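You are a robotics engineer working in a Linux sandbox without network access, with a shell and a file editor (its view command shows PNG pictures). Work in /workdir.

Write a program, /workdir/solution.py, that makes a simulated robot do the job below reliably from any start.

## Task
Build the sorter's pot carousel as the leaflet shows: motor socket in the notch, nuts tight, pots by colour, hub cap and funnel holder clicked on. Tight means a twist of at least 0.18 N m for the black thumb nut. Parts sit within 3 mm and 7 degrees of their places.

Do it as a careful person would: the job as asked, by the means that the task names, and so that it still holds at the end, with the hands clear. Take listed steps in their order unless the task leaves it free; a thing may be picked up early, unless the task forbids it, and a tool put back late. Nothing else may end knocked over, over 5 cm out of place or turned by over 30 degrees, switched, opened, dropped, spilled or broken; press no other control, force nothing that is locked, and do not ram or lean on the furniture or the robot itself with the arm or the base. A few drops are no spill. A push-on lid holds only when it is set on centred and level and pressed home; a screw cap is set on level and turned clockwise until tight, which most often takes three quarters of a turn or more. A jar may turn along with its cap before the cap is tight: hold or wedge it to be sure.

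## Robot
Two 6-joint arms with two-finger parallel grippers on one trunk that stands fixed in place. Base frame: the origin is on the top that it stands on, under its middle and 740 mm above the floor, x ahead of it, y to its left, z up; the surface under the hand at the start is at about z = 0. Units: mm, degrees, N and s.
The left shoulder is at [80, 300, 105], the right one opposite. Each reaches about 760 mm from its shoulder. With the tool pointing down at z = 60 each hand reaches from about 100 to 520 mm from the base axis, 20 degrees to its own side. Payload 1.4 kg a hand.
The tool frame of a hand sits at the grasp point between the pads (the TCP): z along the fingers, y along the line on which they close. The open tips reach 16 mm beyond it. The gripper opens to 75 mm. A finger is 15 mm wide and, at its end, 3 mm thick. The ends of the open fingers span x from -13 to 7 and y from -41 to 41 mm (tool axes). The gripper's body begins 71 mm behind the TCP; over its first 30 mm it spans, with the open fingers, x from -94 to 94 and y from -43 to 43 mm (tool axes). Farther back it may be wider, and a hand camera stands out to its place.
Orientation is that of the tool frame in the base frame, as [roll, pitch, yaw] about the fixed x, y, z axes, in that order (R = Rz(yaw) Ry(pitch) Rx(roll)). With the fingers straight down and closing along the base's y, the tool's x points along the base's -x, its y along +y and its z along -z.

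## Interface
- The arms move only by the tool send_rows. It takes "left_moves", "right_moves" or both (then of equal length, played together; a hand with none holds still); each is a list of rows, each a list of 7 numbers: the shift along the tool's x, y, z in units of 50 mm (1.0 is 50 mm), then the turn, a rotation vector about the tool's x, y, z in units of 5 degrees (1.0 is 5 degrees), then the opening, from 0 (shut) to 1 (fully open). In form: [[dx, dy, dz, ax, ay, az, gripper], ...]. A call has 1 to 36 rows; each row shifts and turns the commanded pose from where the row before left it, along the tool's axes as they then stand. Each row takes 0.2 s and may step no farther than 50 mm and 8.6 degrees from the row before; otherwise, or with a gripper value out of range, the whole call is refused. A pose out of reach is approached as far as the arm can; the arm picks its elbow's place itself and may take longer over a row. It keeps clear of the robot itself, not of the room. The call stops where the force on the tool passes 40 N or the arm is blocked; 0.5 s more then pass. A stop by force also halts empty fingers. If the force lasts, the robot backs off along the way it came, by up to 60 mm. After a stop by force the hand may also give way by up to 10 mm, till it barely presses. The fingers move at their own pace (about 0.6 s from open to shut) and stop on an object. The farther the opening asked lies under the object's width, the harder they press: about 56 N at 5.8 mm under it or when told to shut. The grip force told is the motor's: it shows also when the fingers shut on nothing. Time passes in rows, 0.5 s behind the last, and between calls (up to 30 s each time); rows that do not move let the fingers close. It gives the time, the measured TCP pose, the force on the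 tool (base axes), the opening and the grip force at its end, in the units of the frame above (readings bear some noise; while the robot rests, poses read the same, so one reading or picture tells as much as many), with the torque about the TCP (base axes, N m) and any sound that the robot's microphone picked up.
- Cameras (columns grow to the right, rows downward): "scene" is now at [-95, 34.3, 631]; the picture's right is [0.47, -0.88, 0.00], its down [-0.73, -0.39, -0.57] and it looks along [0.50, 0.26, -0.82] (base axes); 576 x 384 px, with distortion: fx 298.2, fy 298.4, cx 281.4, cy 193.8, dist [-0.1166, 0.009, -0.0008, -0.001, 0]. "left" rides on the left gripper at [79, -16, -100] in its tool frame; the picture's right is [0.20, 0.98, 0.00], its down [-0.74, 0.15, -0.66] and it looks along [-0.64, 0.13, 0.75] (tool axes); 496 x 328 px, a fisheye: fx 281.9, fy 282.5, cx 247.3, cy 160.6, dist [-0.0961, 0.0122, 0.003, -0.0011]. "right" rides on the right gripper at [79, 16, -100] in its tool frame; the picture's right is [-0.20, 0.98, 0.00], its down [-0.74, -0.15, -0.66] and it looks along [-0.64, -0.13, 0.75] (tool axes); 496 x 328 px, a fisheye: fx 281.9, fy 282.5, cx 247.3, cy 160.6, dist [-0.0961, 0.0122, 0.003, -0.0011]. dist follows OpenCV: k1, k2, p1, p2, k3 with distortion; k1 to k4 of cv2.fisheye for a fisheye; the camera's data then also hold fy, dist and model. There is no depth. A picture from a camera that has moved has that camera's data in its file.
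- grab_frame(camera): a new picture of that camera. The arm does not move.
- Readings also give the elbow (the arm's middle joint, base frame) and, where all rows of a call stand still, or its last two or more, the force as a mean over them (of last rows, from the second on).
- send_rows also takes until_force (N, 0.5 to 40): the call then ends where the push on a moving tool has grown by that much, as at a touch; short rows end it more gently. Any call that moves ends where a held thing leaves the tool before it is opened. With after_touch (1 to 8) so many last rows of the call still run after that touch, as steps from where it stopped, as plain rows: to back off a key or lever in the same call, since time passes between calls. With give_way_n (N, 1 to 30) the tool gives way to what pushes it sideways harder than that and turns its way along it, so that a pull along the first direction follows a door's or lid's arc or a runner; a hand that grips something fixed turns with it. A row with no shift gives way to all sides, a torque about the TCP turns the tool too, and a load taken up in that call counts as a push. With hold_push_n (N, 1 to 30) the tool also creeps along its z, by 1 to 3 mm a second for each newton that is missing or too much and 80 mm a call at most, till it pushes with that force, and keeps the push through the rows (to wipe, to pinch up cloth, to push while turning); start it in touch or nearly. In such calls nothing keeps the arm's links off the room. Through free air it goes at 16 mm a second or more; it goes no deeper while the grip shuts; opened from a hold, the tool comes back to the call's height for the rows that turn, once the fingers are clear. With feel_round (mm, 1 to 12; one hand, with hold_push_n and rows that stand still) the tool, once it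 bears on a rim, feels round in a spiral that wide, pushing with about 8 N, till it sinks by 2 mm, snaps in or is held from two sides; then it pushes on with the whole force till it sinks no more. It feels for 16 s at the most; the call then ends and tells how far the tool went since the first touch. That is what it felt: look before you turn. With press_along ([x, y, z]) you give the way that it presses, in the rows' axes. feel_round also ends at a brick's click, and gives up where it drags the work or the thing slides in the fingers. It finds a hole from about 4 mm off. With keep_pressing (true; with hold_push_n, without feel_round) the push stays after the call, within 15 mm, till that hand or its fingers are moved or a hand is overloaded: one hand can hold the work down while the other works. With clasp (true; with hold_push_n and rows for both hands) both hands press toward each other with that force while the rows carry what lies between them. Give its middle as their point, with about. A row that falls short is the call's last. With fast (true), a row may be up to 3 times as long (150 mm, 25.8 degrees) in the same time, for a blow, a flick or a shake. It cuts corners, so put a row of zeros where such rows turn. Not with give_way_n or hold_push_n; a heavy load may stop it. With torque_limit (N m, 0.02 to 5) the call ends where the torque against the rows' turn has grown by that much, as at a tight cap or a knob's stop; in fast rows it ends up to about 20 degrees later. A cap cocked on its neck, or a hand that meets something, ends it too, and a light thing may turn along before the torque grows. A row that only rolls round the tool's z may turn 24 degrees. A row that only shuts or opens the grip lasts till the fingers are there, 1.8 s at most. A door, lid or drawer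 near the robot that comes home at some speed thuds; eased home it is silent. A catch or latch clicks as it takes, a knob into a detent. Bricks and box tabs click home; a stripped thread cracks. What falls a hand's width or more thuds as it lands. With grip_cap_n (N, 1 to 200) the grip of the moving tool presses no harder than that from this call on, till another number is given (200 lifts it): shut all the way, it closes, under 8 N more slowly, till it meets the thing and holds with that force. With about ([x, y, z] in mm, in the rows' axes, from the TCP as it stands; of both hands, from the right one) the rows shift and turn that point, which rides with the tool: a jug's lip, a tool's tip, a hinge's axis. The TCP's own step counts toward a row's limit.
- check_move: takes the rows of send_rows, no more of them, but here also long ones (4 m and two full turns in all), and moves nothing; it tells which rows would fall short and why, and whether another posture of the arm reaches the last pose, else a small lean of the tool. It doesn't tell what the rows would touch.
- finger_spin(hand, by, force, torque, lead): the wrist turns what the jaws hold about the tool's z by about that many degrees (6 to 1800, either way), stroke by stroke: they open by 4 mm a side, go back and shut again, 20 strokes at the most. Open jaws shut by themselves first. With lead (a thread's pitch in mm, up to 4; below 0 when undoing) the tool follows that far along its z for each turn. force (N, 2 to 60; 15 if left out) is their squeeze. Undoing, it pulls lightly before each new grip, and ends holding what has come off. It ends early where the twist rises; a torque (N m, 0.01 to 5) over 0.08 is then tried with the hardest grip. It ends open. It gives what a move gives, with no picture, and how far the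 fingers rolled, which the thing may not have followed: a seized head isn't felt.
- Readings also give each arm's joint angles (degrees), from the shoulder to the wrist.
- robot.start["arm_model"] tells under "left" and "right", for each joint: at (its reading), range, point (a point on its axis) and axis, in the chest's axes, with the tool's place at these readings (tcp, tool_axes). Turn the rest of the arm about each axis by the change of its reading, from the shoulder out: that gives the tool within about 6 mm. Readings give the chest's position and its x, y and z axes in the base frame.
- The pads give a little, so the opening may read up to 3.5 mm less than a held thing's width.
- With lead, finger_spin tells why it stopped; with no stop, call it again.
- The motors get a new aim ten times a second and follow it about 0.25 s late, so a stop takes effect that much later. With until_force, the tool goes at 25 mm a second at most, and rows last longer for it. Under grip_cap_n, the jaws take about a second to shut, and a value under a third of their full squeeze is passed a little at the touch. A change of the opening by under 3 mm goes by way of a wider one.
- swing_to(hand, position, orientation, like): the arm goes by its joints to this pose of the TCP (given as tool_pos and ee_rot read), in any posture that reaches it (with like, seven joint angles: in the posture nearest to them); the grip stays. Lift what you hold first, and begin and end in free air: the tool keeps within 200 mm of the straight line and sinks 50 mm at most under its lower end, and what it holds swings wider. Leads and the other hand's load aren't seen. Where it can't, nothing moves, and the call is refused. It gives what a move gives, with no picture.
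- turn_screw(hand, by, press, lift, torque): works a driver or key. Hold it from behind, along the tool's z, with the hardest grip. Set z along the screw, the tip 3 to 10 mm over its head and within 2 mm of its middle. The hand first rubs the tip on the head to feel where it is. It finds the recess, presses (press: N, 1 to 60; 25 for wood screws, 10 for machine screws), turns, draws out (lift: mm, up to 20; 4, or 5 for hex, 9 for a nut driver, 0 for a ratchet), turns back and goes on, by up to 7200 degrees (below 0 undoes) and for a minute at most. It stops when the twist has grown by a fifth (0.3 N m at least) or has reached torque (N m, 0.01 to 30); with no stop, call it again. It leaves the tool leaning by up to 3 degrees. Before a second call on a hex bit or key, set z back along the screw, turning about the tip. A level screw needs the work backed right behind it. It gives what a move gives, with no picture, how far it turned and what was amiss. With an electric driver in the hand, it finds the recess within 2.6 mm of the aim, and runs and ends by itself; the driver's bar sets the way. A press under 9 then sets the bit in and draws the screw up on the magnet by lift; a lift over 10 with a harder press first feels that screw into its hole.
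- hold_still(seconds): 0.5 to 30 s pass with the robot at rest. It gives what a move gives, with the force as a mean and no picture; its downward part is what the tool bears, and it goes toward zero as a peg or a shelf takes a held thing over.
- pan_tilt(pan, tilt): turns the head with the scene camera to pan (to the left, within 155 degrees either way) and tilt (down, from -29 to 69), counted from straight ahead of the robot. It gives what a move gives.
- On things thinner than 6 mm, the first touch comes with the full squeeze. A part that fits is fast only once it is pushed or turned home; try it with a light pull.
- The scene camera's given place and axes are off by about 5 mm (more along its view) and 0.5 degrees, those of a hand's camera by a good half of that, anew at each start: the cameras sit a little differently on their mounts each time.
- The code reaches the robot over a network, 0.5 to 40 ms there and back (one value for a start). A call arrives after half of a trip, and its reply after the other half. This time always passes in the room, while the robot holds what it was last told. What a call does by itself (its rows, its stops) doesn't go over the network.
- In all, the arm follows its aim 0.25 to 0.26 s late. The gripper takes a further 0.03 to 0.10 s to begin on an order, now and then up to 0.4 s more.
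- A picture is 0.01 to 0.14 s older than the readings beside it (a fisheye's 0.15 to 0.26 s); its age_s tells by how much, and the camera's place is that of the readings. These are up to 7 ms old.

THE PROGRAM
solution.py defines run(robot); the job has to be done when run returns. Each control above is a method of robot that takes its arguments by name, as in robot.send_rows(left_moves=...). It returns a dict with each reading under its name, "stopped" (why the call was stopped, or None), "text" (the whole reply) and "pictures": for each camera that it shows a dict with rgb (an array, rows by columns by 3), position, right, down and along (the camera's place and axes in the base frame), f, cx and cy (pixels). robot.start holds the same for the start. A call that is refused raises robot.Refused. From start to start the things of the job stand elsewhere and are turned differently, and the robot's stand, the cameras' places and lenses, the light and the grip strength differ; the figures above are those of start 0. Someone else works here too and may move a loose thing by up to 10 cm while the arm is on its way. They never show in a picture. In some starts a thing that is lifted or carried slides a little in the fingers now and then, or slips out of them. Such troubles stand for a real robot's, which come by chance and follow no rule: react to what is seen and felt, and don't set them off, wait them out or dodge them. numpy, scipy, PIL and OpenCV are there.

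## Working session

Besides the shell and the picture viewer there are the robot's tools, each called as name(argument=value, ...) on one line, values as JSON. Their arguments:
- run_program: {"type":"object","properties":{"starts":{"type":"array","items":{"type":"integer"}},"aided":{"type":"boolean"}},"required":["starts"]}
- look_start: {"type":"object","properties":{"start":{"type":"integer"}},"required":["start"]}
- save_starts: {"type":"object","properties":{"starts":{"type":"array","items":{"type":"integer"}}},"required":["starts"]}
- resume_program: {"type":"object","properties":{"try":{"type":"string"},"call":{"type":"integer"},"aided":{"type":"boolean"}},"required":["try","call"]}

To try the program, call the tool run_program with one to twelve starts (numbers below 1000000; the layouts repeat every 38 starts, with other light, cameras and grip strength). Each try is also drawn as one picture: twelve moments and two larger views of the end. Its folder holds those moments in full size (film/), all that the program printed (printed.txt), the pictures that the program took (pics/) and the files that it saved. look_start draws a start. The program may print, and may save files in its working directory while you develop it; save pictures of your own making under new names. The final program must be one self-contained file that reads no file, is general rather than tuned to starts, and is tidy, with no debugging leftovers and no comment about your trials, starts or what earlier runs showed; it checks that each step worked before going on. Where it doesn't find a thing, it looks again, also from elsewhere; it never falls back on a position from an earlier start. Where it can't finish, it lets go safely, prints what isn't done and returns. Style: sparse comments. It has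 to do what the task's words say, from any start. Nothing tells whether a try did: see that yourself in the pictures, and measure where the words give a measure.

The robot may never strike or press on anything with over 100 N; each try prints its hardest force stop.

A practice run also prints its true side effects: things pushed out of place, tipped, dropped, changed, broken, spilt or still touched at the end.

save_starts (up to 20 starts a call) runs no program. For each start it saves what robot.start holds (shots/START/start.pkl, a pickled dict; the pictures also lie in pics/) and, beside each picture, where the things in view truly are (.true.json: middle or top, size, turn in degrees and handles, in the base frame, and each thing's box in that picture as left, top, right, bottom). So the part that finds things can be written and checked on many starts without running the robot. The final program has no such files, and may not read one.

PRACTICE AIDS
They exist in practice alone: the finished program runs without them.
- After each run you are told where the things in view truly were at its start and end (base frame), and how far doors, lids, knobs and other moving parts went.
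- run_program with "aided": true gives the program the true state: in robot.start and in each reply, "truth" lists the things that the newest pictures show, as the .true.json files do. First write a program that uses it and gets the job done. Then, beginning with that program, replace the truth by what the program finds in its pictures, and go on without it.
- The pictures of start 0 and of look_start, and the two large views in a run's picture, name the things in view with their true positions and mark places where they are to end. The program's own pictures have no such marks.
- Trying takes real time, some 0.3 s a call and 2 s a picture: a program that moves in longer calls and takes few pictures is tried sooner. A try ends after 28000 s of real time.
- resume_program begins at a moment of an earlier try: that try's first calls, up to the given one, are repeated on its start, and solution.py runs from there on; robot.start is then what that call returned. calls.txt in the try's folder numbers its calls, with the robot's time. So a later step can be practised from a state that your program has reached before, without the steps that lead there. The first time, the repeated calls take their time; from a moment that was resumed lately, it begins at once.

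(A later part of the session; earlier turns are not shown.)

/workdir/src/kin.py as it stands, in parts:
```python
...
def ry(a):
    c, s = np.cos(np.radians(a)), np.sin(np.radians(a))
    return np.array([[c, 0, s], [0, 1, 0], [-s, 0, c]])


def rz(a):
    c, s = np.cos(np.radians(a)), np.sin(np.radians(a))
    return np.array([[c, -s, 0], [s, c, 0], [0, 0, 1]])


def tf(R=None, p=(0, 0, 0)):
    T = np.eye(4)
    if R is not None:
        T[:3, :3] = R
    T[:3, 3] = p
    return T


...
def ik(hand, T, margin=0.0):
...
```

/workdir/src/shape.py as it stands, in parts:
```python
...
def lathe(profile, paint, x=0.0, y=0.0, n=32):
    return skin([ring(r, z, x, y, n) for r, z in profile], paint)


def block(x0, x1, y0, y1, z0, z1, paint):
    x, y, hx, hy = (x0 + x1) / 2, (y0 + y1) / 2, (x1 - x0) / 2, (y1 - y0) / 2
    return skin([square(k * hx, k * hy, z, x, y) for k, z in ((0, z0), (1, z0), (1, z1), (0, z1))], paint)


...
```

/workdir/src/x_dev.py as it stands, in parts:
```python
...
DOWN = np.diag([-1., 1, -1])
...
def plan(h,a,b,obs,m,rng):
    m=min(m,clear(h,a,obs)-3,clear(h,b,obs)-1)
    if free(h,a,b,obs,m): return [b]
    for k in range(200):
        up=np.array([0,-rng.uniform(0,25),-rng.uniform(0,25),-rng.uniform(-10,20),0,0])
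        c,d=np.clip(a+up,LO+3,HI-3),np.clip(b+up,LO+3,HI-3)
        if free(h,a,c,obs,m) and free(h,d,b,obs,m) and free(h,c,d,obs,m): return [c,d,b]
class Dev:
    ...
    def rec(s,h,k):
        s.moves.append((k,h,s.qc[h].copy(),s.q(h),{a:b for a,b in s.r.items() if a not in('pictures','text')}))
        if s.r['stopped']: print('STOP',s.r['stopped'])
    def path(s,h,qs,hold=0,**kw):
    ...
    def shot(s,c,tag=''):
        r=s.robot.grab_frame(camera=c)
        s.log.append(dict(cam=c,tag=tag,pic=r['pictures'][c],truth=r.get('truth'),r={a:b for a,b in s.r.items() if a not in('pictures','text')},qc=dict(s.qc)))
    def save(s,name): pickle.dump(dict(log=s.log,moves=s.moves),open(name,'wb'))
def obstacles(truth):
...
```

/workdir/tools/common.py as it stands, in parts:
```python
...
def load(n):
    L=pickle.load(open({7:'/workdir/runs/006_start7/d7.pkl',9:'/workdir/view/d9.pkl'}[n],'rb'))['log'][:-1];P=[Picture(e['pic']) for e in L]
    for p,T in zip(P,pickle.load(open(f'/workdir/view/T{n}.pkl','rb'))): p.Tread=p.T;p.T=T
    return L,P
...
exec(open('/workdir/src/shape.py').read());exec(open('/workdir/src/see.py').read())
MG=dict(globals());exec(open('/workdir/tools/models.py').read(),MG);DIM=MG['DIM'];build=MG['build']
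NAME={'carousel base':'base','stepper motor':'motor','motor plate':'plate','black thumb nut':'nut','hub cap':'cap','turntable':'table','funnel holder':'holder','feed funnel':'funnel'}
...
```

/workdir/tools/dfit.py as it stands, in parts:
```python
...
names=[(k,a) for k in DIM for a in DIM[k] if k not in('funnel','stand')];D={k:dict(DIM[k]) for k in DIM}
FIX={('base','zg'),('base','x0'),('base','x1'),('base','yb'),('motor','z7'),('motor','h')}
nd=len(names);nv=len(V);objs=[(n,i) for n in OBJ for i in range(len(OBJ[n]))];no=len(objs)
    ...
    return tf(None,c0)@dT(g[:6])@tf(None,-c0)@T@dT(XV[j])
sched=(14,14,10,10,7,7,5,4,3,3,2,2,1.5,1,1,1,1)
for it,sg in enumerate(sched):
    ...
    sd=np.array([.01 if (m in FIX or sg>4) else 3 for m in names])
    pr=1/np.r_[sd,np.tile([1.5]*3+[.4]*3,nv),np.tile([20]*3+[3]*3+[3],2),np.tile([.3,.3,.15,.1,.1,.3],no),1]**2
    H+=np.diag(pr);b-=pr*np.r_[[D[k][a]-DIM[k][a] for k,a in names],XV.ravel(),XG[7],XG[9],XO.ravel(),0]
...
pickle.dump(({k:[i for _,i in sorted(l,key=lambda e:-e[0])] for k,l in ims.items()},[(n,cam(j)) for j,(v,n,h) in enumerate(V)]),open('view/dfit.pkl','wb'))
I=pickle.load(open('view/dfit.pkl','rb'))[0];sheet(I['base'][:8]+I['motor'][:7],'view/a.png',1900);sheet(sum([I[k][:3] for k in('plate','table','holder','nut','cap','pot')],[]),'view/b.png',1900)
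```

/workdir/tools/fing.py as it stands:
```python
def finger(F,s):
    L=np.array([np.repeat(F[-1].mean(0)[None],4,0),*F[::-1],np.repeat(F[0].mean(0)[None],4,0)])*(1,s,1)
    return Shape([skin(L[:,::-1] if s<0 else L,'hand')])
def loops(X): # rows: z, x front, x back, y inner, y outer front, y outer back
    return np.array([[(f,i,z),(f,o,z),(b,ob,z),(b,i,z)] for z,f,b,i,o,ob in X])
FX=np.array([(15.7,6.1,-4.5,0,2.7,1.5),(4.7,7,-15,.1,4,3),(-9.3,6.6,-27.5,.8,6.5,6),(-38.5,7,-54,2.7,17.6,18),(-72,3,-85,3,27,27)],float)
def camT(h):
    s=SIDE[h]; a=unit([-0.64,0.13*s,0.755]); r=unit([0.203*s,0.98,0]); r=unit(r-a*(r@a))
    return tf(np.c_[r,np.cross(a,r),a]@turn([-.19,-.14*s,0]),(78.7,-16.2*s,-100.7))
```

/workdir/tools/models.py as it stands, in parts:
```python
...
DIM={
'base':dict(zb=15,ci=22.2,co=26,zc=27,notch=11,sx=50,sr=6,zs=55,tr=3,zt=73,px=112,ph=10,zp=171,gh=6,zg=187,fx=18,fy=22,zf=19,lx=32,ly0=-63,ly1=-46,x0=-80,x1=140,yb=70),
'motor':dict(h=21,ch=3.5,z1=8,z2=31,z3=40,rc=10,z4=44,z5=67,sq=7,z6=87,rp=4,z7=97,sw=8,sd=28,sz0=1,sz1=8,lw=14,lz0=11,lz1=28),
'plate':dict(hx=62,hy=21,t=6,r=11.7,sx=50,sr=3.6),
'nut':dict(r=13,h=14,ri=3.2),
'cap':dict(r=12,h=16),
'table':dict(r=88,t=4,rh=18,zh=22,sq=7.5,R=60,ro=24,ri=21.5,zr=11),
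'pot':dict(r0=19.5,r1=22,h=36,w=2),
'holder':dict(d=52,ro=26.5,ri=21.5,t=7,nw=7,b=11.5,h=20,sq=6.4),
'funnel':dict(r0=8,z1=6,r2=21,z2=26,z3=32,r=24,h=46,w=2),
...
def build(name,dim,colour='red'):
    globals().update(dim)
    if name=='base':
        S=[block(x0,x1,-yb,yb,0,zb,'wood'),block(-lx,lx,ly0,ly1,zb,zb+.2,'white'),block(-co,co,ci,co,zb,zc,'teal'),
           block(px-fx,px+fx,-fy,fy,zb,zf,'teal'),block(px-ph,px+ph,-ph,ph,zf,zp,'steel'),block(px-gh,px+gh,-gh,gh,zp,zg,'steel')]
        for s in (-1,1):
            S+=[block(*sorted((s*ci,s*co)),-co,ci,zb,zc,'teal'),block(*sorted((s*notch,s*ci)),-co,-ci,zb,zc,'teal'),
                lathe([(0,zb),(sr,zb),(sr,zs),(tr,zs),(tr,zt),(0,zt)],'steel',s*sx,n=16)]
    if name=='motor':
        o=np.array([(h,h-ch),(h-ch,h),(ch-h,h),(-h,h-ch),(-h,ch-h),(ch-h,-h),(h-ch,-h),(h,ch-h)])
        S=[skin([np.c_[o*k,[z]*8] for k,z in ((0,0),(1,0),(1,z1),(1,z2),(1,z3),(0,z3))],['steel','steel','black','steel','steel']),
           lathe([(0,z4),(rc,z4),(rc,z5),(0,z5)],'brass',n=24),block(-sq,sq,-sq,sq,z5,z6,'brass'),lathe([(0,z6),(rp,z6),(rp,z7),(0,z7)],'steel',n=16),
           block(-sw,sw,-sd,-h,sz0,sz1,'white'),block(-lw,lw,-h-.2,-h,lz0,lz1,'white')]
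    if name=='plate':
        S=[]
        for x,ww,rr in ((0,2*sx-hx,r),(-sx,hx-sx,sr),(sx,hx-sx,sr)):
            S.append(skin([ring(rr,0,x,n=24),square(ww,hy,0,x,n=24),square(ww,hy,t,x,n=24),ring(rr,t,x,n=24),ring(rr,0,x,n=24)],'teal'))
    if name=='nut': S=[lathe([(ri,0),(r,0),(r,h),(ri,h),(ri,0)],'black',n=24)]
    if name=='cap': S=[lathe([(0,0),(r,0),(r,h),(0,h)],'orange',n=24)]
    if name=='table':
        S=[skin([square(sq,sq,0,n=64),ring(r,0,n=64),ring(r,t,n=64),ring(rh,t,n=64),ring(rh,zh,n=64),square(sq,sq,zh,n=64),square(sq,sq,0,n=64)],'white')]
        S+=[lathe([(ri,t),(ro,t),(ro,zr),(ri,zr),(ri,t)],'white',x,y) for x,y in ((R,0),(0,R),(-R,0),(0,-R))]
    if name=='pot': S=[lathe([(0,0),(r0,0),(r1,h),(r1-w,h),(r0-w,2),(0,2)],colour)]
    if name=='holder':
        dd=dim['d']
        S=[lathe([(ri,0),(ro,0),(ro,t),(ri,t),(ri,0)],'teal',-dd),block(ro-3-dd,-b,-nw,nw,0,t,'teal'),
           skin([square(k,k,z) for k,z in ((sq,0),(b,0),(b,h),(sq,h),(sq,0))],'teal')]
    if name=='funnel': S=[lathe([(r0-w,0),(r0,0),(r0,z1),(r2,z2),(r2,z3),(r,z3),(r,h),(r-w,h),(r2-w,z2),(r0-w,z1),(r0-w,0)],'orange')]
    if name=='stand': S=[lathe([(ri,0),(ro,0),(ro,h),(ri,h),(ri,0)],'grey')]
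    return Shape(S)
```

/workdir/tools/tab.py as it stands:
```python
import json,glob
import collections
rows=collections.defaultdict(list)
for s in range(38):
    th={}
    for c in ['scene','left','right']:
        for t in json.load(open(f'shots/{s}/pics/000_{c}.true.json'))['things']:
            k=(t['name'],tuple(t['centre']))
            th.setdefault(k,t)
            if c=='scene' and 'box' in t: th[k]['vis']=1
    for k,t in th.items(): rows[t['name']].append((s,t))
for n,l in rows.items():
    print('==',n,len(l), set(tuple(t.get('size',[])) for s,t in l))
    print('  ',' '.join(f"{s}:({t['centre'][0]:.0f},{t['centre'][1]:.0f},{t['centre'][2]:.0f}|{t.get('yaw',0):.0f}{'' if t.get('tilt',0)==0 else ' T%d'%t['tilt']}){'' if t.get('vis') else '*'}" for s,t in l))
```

View /workdir/view/a.png

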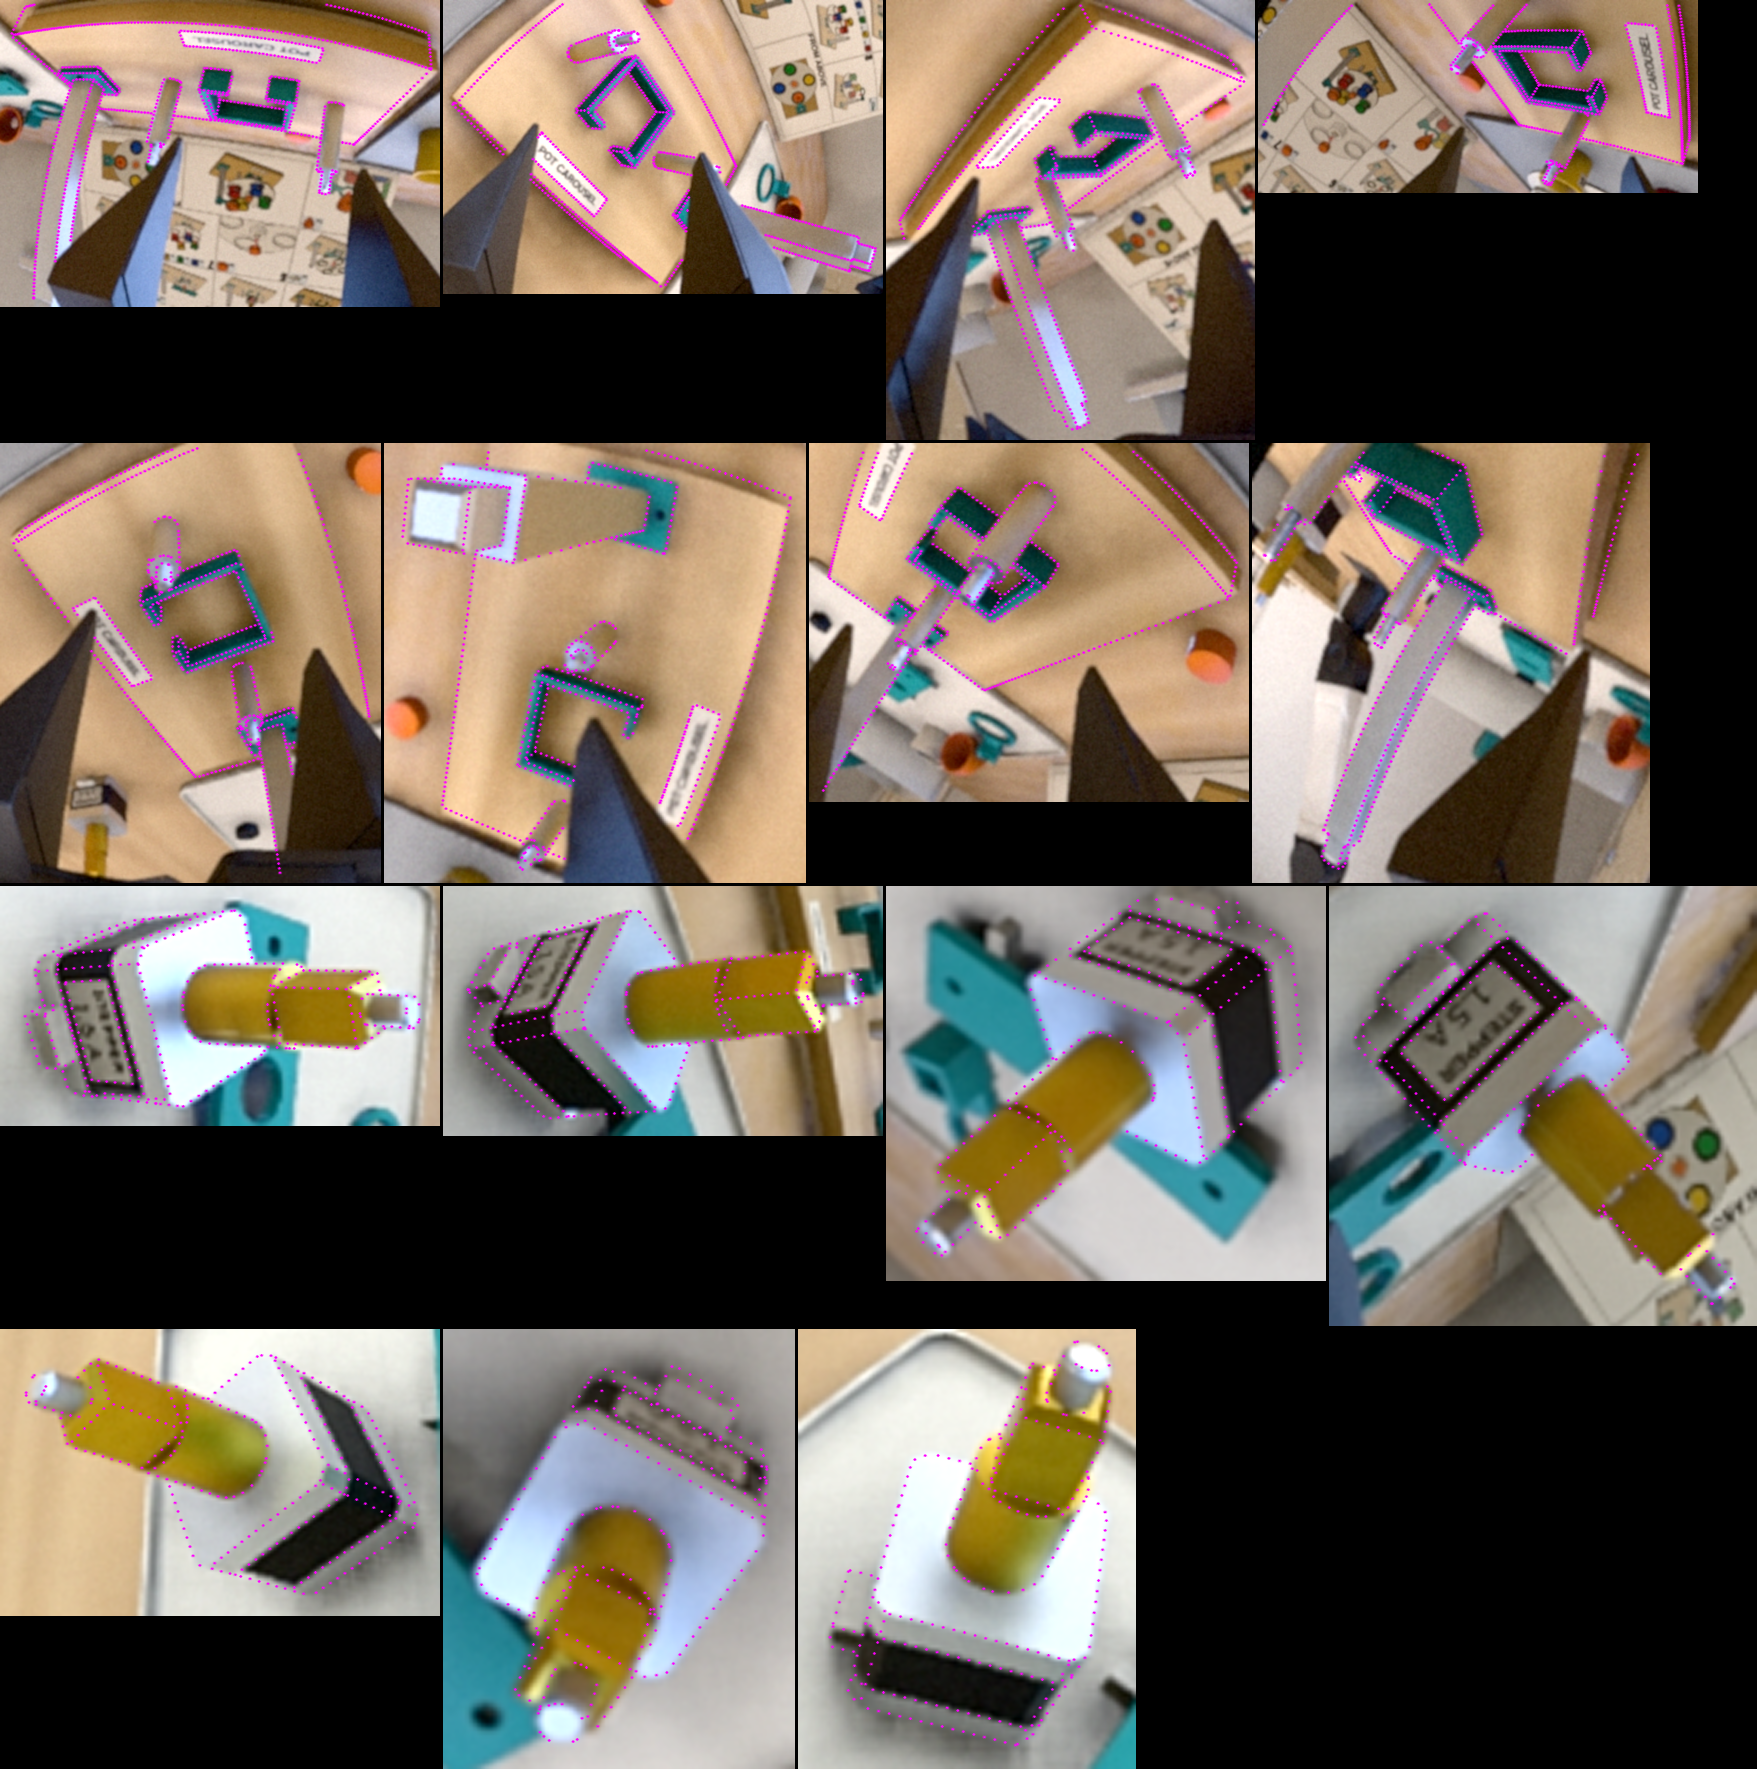

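View /workdir/view/b.png

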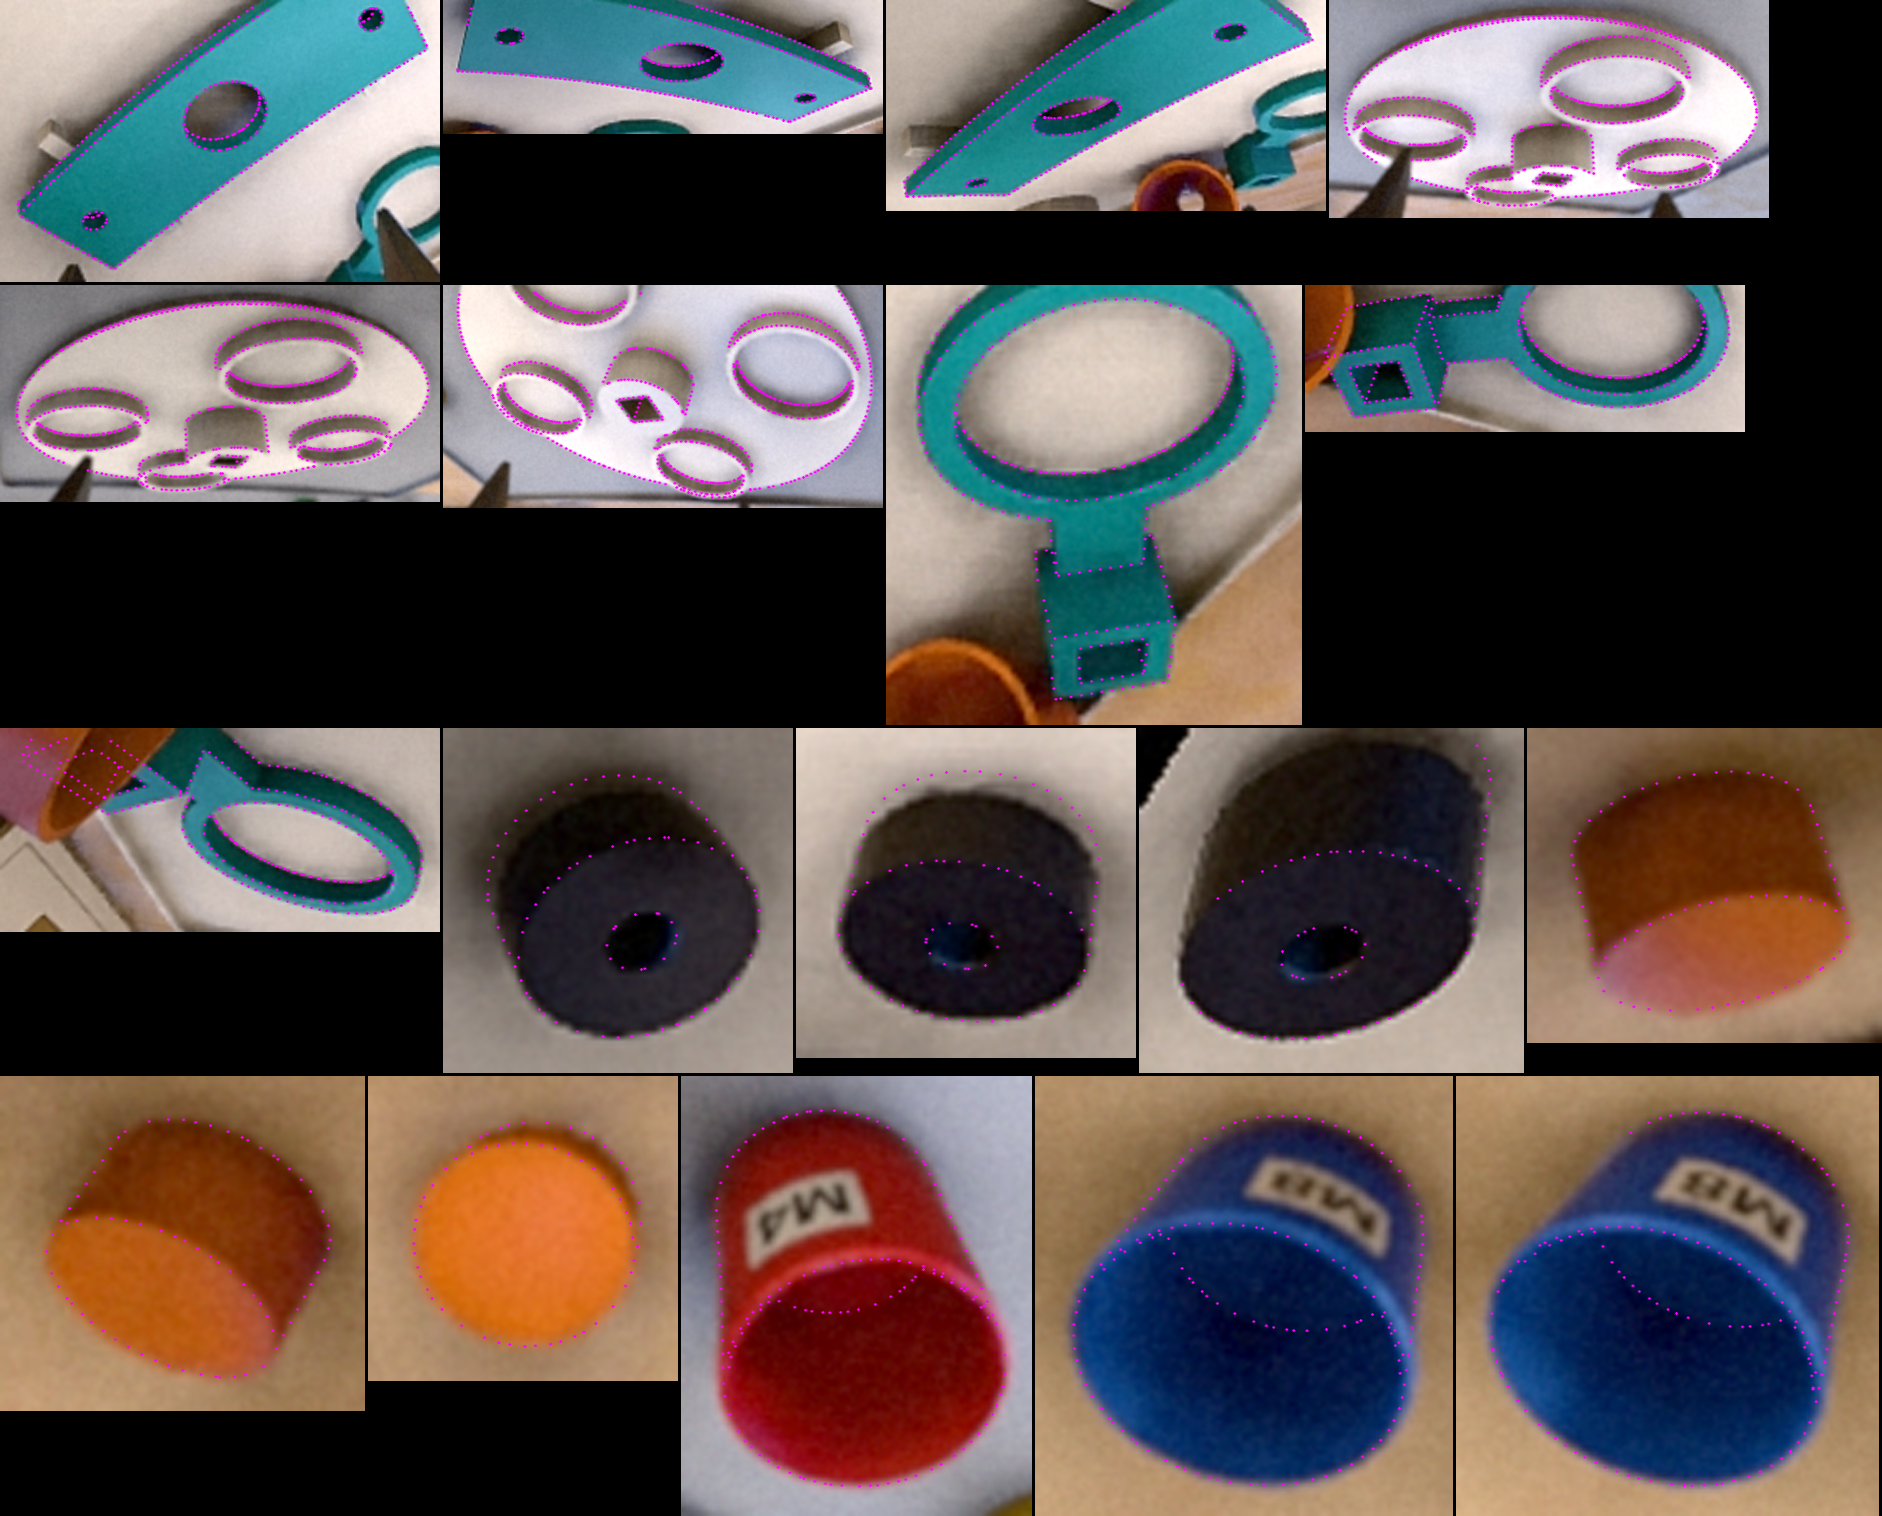

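```bash
cd /workdir && python3 - <<'E'
import json,glob
t=json.load(open(sorted(glob.glob('shots/7/pics/*scene*.true.json'))[0]))
for x in (t if isinstance(t,list) else t.get('things',t)): print({k:v for k,v in x.items() if k!='box'})
E
python3 - <<'E'
import re
p='/workdir/tools/models.py';s=open(p).read()
s=s.replace("'base':dict(zb=15,ci=22.2,co=26,zc=27,notch=11,sx=50,sr=6,zs=55,tr=3,zt=73,px=112,ph=10,zp=171,gh=6,zg=187,fx=18,fy=22,zf=19,lx=32,ly0=-63,ly1=-46,x0=-80,x1=140,yb=70)",
"'base':dict(z0=3,zb=19,ci=22,co=25.5,zc=33,notch=10,sx=50,sr=6,zs=60,tr=3,zt=73,px=112,ph=9,zp=171,gh=6,zg=187,fx=16,fy=20,zf=23,lx=32,ly0=-63,ly1=-49,x0=-80,x1=140,yb=70)")
s=s.replace("block(x0,x1,-yb,yb,0,zb,'wood')","block(x0,x1,-yb,yb,z0,zb,'wood')")
s=s.replace("'nut':dict(r=13,h=14,ri=3.2)","'nut':dict(r=12.6,h=14,ri=3.5,r0=9,z1=3)").replace("lathe([(ri,0),(r,0),(r,h),(ri,h),(ri,0)],'black'","lathe([(ri,0),(r0,0),(r0,z1),(r,z1),(r,h),(ri,h),(ri,0)],'black'")
s=s.replace("lathe([(0,0),(r0,0),(r1,h),(r1-w,h),(r0-w,2),(0,2)],colour)","lathe([(0,0),(r0,0),(r1,h),(0,h)],colour)").replace(",h=36,w=2),\n'holder'",",h=36),\n'holder'")
open(p,'w').write(s)
p='/workdir/tools/dfit.py';s=open(p).read()
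s=s.replace("FIX={('base','zg'),('base','x0'),('base','x1'),('base','yb'),('motor','z7'),('motor','h')}","FIX={('table','zh'),('cap','h'),('nut','h'),('holder','h'),('plate','t'),('motor','z7')}")
s=s.replace("np.tile([.3,.3,.15,.1,.1,.3],no)","np.concatenate([[5,3,.1,.1,.1,1] if OBJ[n][i][0]=='base' else [.3,.3,.15,.1,.1,.3] for n,i in objs])")
s=s.replace("sched=(14,14,10,10,7,7,5,4,3,3,2,2,1.5,1,1,1,1)","sched=(14,14,10,10,7,7,5,5,4,4,4,3,3,3,2,2,2,1.5,1,1,1)")
open(p,'w').write(s)
E
python3 tools/dfit.py | tail -n +6
```

```text
{'name': 'carousel base', 'centre': [312.0, 158.0, 94.0], 'size': [220.0, 140.0, 187.0], 'yaw': -90.0, 'tilt': 0, 'foot_top_z': [0.0, 187.0]}
{'name': 'stepper motor', 'centre': [144.0, 36.0, 49.0], 'size': [42.0, 49.0, 97.0], 'yaw': 174.0, 'tilt': 0, 'foot_top_z': [0.0, 97.0]}
{'name': 'motor plate', 'centre': [342.0, -98.0, 15.0], 'size': [124.0, 42.0, 6.0], 'yaw': -90.0, 'tilt': 0, 'foot_top_z': [12.0, 18.0]}
{'name': 'turntable', 'centre': [388.0, 475.0, 15.0], 'size': [176.0, 176.0, 22.0], 'yaw': -90.0, 'tilt': 0, 'foot_top_z': [4.0, 26.0]}
{'name': 'red sorting pot', 'centre': [257.0, 365.0, 22.0], 'size': [46.0, 44.0, 36.0], 'yaw': 3.0, 'tilt': 0, 'foot_top_z': [4.0, 40.0]}
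{'name': 'yellow sorting pot', 'centre': [358.0, 333.0, 22.0], 'size': [46.0, 44.0, 36.0], 'yaw': -90.0, 'tilt': 0, 'foot_top_z': [4.0, 40.0]}
{'name': 'green sorting pot', 'centre': [26.0, 481.0, 18.0], 'size': [46.0, 44.0, 36.0], 'yaw': 131.0, 'tilt': 0, 'foot_top_z': [0.0, 36.0]}
{'name': 'blue sorting pot', 'centre': [159.0, 332.0, 18.0], 'size': [46.0, 44.0, 36.0], 'yaw': 53.0, 'tilt': 0, 'foot_top_z': [0.0, 36.0]}
{'name': 'feed funnel', 'centre': [463.0, -152.0, 24.0], 'size': [48.0, 48.0, 46.0], 'yaw': 58.0, 'tilt': 73, 'foot_top_z': [-10.0, 58.0]}
{'name': 'black thumb nut', 'centre': [242.0, -93.0, 11.0], 'size': [26.0, 26.0, 14.0], 'yaw': 48.0, 'tilt': 0, 'foot_top_z': [4.0, 18.0]}
{'name': 'black thumb nut', 'centre': [327.0, -232.0, 11.0], 'size': [26.0, 26.0, 14.0], 'yaw': -171.0, 'tilt': 0, 'foot_top_z': [4.0, 18.0]}
{'name': 'hub cap', 'centre': [419.0, 221.0, 8.0], 'size': [24.0, 24.0, 16.0], 'yaw': -50.0, 'tilt': 0, 'foot_top_z': [0.0, 16.0]}
{'name': 'funnel holder', 'centre': [450.0, -80.0, 14.0], 'size': [91.0, 54.0, 20.0], 'yaw': -60.0, 'tilt': 0, 'foot_top_z': [4.0, 24.0]}
{'name': 'teal club t-shirt', 'centre': [331.0, -442.0, 39.0], 'corners': [[229.0, -379.0, 11.0], [293.0, -527.0, 14.0], [440.0, -510.0, 8.0], [359.0, -342.0, 10.0]], 'top_z': 132.0, 'own_corners': [[412.0, -447.0, 6.0], [336.0, -465.0, 5.0], [315.0, -344.0, 5.0], [392.0, -515.0, 7.0]], 'lies_open': 0.17, 'neck': [239.0, -389.0, 6.0]}
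{'name': 'shirt basket', 'centre': [340.0, -432.0, 40.0], 'size': [340.0, 260.0, 80.0], 'yaw': 180.0, 'tilt': 0, 'foot_top_z': [0.0, 80.0]}
{'name': 'grey pot tray', 'centre': [350.0, 433.0, 5.0], 'size': [290.0, 280.0, 10.0], 'yaw': -90.0, 'tilt': 0, 'foot_top_z': [0.0, 10.0]}
12 {'base': 0.37, 'pot': 0.59, 'cap': 0.97, 'motor': 0.41, 'table': 0.38, 'plate': 0.25, 'nut': 0.39, 'holder': 0.22}
16 {'base': 0.33, 'pot': 0.53, 'cap': 0.94, 'motor': 0.36, 'table': 0.28, 'plate': 0.23, 'nut': 0.29, 'holder': 0.19}
20 {'base': 0.3, 'pot': 0.44, 'cap': 0.86, 'motor': 0.31, 'table': 0.22, 'plate': 0.21, 'nut': 0.23, 'holder': 0.17}
{7: array([ 6.42, -8.36, -1.94,  0.17, -0.76, -1.92,  0.22]), 9: array([-8.25,  7.03,  4.9 ,  0.34, -1.01,  1.72,  0.28])} [0.76 0.98 1.37 0.24 0.2  0.26]
base z0=5.0 zb=20.6 ci=22.0 co=25.4 zc=34.1 notch=10.2 sx=50.0 sr=6.0 zs=61.1 tr=2.7 zt=73.4 px=112.0 ph=8.8 zp=171.0 gh=5.9 zg=186.0 fx=16.4 fy=19.4 zf=24.9 lx=32.1 ly0=-63.1 ly1=-49.0 x0=-85.1 x1=134.5 yb=69.8
pot r0=19.7 r1=21.8 h=36.6
cap r=11.4 h=16.0
motor h=21.0 ch=3.2 z1=9.1 z2=30.6 z3=40.0 rc=10.3 z4=40.1 z5=65.8 sq=6.9 z6=85.9 rp=3.5 z7=97.0 sw=7.8 sd=27.9 sz0=-0.1 sz1=8.7 lw=14.2 lz0=11.9 lz1=27.9
table r=88.2 t=4.1 rh=17.0 zh=22.0 sq=7.0 R=59.1 ro=24.3 ri=21.6 zr=11.3
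plate hx=61.9 hy=20.8 t=6.0 r=11.9 sx=50.1 sr=3.7
nut r=12.6 h=14.0 ri=3.6 r0=9.3 z1=4.1
holder d=53.1 ro=26.8 ri=21.8 t=6.4 nw=8.0 b=11.0 h=20.0 sq=6.2
7 base [ 5.53  0.03  0.01  0.2  -0.12  0.28]
7 pot [-0.51  0.1  -0.05 -0.05 -0.02 -0.02]
7 holder [0.51 0.18 0.17 0.02 0.08 0.12]
9 holder [ 0.    0.41  0.07 -0.02  0.08  0.55]
```

```bash
cd /workdir
cat > src/x4.py <<'E'

def run(robot):
    d=Dev(robot);h='left';obs=obstacles(robot.start['truth'])
    b=[t for t in robot.start['truth'] if t['name']=='carousel base'][0]
    c=np.array(b['centre']);c[2]=130
    T=tf(rz(20)@ry(-12)@DOWN,(c[0]-20,c[1]+90,140));q0=ik(h,T,3);print(q0)
    d.path(h,plan(h,d.qc[h],q0,obs,10,np.random.default_rng(0)))
    def go(q,shot=False,hold=0):
        d.path(h,[q],hold=hold)
        if shot: d.shot(h,'lash')
    sg=np.array([1,1,1,1,1,1.])
    go(q0-2*sg)
    for a in (-1.5,-1,-.8,-.6,-.4,-.2,0,.1,.2,.3,.4,.5,.6,1,0,-.4,-.6,-.8,-1,-1.1,-1.2,-1.3): go(q0+a*sg)
    for k in range(3):
        d.r=robot.hold_still(seconds=3);d.rec(h,'hold')
    for j in range(6):
        for s in (1,-1):
            e=np.eye(6)[j]*s
            d.path(h,[q0-4*e,q0+.7*e]);d.shot(h,f'lash{j}{s}')
    rng=np.random.default_rng(1)
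    for k in range(8):
        q=q0+rng.normal(0,1,6)*[4,1.5,1.5,4,4,4]
        d.path(h,[q+a*(-1)**i*sg for i,a in enumerate(np.linspace(1.6,.4,10))]+[q]);d.moves[-1]=('dither',)+d.moves[-1][1:]
    d.save('d.pkl')
E
cat src/kin.py src/x_dev.py src/x4.py > solution.py; python3 tools/tab.py | head -12
```

```text
== carousel base 38 {(220.0, 140.0, 187.0)}
   0:(245,356,94|94) 1:(345,348,94|79) 2:(342,385,94|178) 3:(331,-83,94|-5) 4:(282,251,94|-25) 5:(284,332,94|-160) 6:(233,354,94|90) 7:(312,158,94|-90) 8:(322,191,94|-2) 9:(366,266,94|-10) 10:(302,250,94|-99) 11:(359,251,94|2) 12:(311,220,94|-168) 13:(319,261,94|-91) 14:(321,173,94|173) 15:(312,257,94|-88) 16:(284,-94,94|2) 17:(285,152,94|-83) 18:(191,-36,94|166) 19:(301,220,94|-10) 20:(364,-84,94|-6) 21:(280,178,94|179) 22:(220,46,94|154) 23:(285,366,94|-98) 24:(348,155,94|-166) 25:(277,368,94|-172) 26:(341,95,94|0) 27:(324,178,94|179) 28:(315,250,94|-90) 29:(285,132,94|160) 30:(279,326,94|167) 31:(369,239,94|-160) 32:(289,242,94|-21) 33:(371,232,94|13) 34:(337,360,94|163) 35:(230,57,94|-148) 36:(242,403,94|-179) 37:(259,175,94|-171)
== stepper motor 38 {(42.0, 49.0, 97.0)}
   0:(241,148,53|-57) 1:(160,125,49|114) 2:(134,111,49|-132) 3:(258,-241,53|-90) 4:(136,71,49|-12) 5:(149,124,49|-7) 6:(119,165,49|-115) 7:(144,36,49|174) 8:(273,-30,53|83) 9:(277,23,53|-64) 10:(273,24,53|-176) 11:(118,134,49|-95) 12:(158,27,49|38) 13:(161,34,49|166) 14:(95,-52,49|-150) 15:(193,142,49|167) 16:(246,-250,53|35) 17:(265,-69,53|71) 18:(259,-241,53|-90) 19:(247,37,53|78) 20:(282,-256,53|-179) 21:(196,57,49|-176) 22:(274,-175,53|-53) 23:(257,180,53|59) 24:(258,-41,53|-90) 25:(158,216,49|128) 26:(181,-103,49|111) 27:(146,-54,49|-13) 28:(176,60,49|-76) 29:(131,-102,49|-168) 30:(115,146,49|-60) 31:(245,25,53|162) 32:(258,59,53|-90) 33:(126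,34,49|85) 34:(239,154,53|167) 35:(144,-155,49|126) 36:(268,171,53|4) 37:(223,33,49|90)
== motor plate 38 {(124.0, 42.0, 6.0)}
   0:(342,102,15|-90) 1:(342,102,15|-90) 2:(342,102,15|-90) 3:(342,-298,15|-90) 4:(342,2,15|-90) 5:(342,102,15|-90) 6:(342,102,15|-90) 7:(342,-98,15|-90) 8:(342,-98,15|-90) 9:(342,2,15|-90) 10:(342,2,15|-90) 11:(342,2,15|-90) 12:(342,2,15|-90) 13:(342,2,15|-90) 14:(346,-95,15|-92) 15:(342,2,15|-90) 16:(342,-298,15|-90) 17:(342,-98,15|-90) 18:(342,-298,15|-90) 19:(344,6,15|-89) 20:(342,-298,15|-90) 21:(342,-98,15|-90) 22:(342,-198,15|-90) 23:(342,102,15|-90) 24:(342,-98,15|-90) 25:(342,102,15|-90) 26:(350,-154,15|-90) 27:(342,-98,15|-90) 28:(342,2,15|-90) 29:(342,-98,15|-90) 30:(342,102,15|-90) 31:(342,2,15|-90) 32:(342,2,15|-90) 33:(342,2,15|-90) 34:(342,102,15|-90) 35:(342,-198,15|-90) 36:(342,102,15|-90) 37:(342,-98,15|-90)
== turntable 38 {(176.0, 176.0, 22.0)}
   0:(388,675,15|-90) 1:(388,675,15|-90) 2:(388,675,15|-90) 3:(388,275,15|-90) 4:(388,575,15|-90) 5:(388,675,15|-90) 6:(388,675,15|-90) 7:(388,475,15|-90) 8:(388,475,15|-90) 9:(388,575,15|-90) 10:(388,575,15|-90) 11:(388,575,15|-90) 12:(388,575,15|-90) 13:(388,575,15|-90) 14:(388,475,15|-90) 15:(388,575,15|-90) 16:(388,275,15|-90) 17:(388,475,15|-90) 18:(388,275,15|-90) 19:(388,575,15|-90) 20:(388,275,15|-90) 21:(388,475,15|-90) 22:(390,372,15|-90) 23:(388,675,15|-90) 24:(386,460,15|-89) 25:(388,675,15|-90) 26:(388,375,15|-90) 27:(388,475,15|-90) 28:(388,575,15|-90) 29:(388,475,15|-90) 30:(388,675,15|-90) 31:(390,560,15|-90) 32:(388,575,15|-90) 33:(388,575,15|-90) 34:(388,675,15|-90) 35:(358,376,15|-89) 36:(394,679,15|-91) 37:(388,475,15|-90)
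== red sorting pot 38 {(46.0, 44.0, 36.0)}
   0:(251,582,22|-65) 1:(98,489,18|-164) 2:(234,621,22|69)* 3:(161,246,18|-105) 4:(183,452,18|-79) 5:(186,662,18|-18) 6:(49,552,18|62) 7:(257,365,22|3) 8:(249,406,22|129) 9:(255,484,22|-161) 10:(120,557,18|162) 11:(248,548,22|-90)* 12:(58,453,18|-169) 13:(248,548,22|-90) 14:(248,501,22|0) 15:(239,534,22|120) 16:(182,225,18|-170) 17:(248,448,22|-90)* 18:(110,167,18|-91) 19:(132,484,18|102) 20:(153,201,18|-101) 21:(256,463,22|34)* 22:(250,345,22|-90) 23:(242,595,22|-165) 24:(181,421,18|165)* 25:(52,630,18|61) 26:(245,298,22|-40) 27:(184,449,18|62) 28:(240,507,22|-131) 29:(89,447,18|134) 30:(104,637,18|69) 31:(252,463,22|-69)* 32:(91,491,18|-34) 33:(248,548,22|-90)* 34:(186,589,18|2) 35:(140,225,18|-78) 36:(100,580,18|-158) 37:(183,452,18|-126)
== yellow sorting pot 38 {(46.0, 44.0, 36.0)}
   0:(402,547,22|9)* 1:(358,533,22|-90)* 2:(385,519,22|-49) 3:(358,133,22|-90) 4:(358,433,22|-90) 5:(380,546,22|-81)* 6:(357,513,22|-179)* 7:(358,333,22|-90) 8:(358,333,22|-90) 9:(358,433,22|-90) 10:(323,446,22|1)* 11:(374,429,22|-72) 12:(324,439,22|125) 13:(358,433,22|-90) 14:(358,333,22|-90) 15:(383,418,22|15) 16:(322,140,22|-90) 17:(365,343,22|110) 18:(338,113,22|149) 19:(358,433,22|-90) 20:(380,112,22|-146) 21:(317,321,22|-12) 22:(360,230,22|-90) 23:(358,533,22|-90)* 24:(319,318,22|-119) 25:(324,526,22|119) 26:(358,233,22|-90) 27:(381,335,22|126) 28:(330,431,22|176)* 29:(358,333,22|-90) 30:(358,533,22|-90)* 31:(361,418,22|-90) 32:(320,415,22|-112) 33:(324,446,22|-103) 34:(324,514,22|106)* 35:(405,212,22|1) 36:(362,537,22|-91) 37:(358,333,22|-90)
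```

run_program(starts=[7], aided=true)

```text
start 7: the program ran to its end; ended at 68 s after 61 calls; force stops 0; side effects: none; picture: runs/009_start7/film.png
truly, at the start (base frame, mm): carousel base middle [312.0, 158.0, 94.0], turned -90.0 degrees; stepper motor middle [144.0, 36.0, 49.0], turned 174.0 degrees; motor plate middle [342.0, -98.0, 15.0], turned -90.0 degrees; turntable middle [388.0, 475.0, 15.0], turned -90.0 degrees; red sorting pot middle [257.0, 365.0, 22.0], turned 3.0 degrees; yellow sorting pot middle [358.0, 333.0, 22.0], turned -90.0 degrees; green sorting pot middle [26.0, 481.0, 18.0], turned 131.0 degrees; blue sorting pot middle [159.0, 332.0, 18.0], turned 53.0 degrees; feed funnel middle [463.0, -152.0, 24.0], turned 58.0 degrees; black thumb nut middle [242.0, -93.0, 11.0], turned 48.0 degrees; black thumb nut middle [327.0, -232.0, 11.0], turned -171.0 degrees; hub cap middle [419.0, 221.0, 8.0], turned -50.0 degrees; funnel holder middle [450.0, -80.0, 14.0], turned -60.0 degrees; teal club t-shirt middle [331.0, -442.0, 39.0], its own corners (two of the hem, then the upper outer ends) [[412.0, -447.0, 6.0], [336.0, -465.0, 5.0], [315.0, -344.0, 5.0], [392.0, -515.0, 7.0]], the middle of its top edge [239.0, -389.0, 6.0], 17% lying open; shirt basket middle [340.0, -432.0, 40.0], turned 180.0 degrees; grey pot tray middle [350.0, 433.0, 5.0], turned -90.0 degrees
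truly, at the end (base frame, mm): carousel base middle [312.0, 158.0, 94.0], turned -90.0 degrees; stepper motor middle [144.0, 36.0, 49.0], turned 174.0 degrees; motor plate middle [342.0, -98.0, 15.0], turned -90.0 degrees; turntable middle [388.0, 475.0, 15.0], turned -90.0 degrees; red sorting pot middle [257.0, 365.0, 22.0], turned 3.0 degrees; yellow sorting pot middle [358.0, 333.0, 22.0], turned -90.0 degrees; green sorting pot middle [26.0, 481.0, 18.0], turned 131.0 degrees; blue sorting pot middle [159.0, 332.0, 18.0], turned 53.0 degrees; feed funnel middle [463.0, -152.0, 24.0], turned 58.0 degrees; black thumb nut middle [242.0, -93.0, 11.0], turned 48.0 degrees; black thumb nut middle [327.0, -232.0, 11.0], turned -171.0 degrees; hub cap middle [419.0, 221.0, 8.0], turned -50.0 degrees; funnel holder middle [450.0, -80.0, 14.0], turned -60.0 degrees; grey pot tray middle [350.0, 433.0, 5.0], turned -90.0 degrees; teal club t-shirt middle [331.0, -442.0, 39.0], its own corners (two of the hem, then the upper outer ends) [[412.0, -447.0, 6.0], [336.0, -465.0, 5.0], [315.0, -344.0, 5.0], [392.0, -515.0, 7.0]], the middle of its top edge [239.0, -389.0, 6.0], 17% lying open; shirt basket middle [340.0, -432.0, 40.0], turned 180.0 degrees
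[ 11.57  -8.68 108.2   70.21  96.25  31.  ]
```

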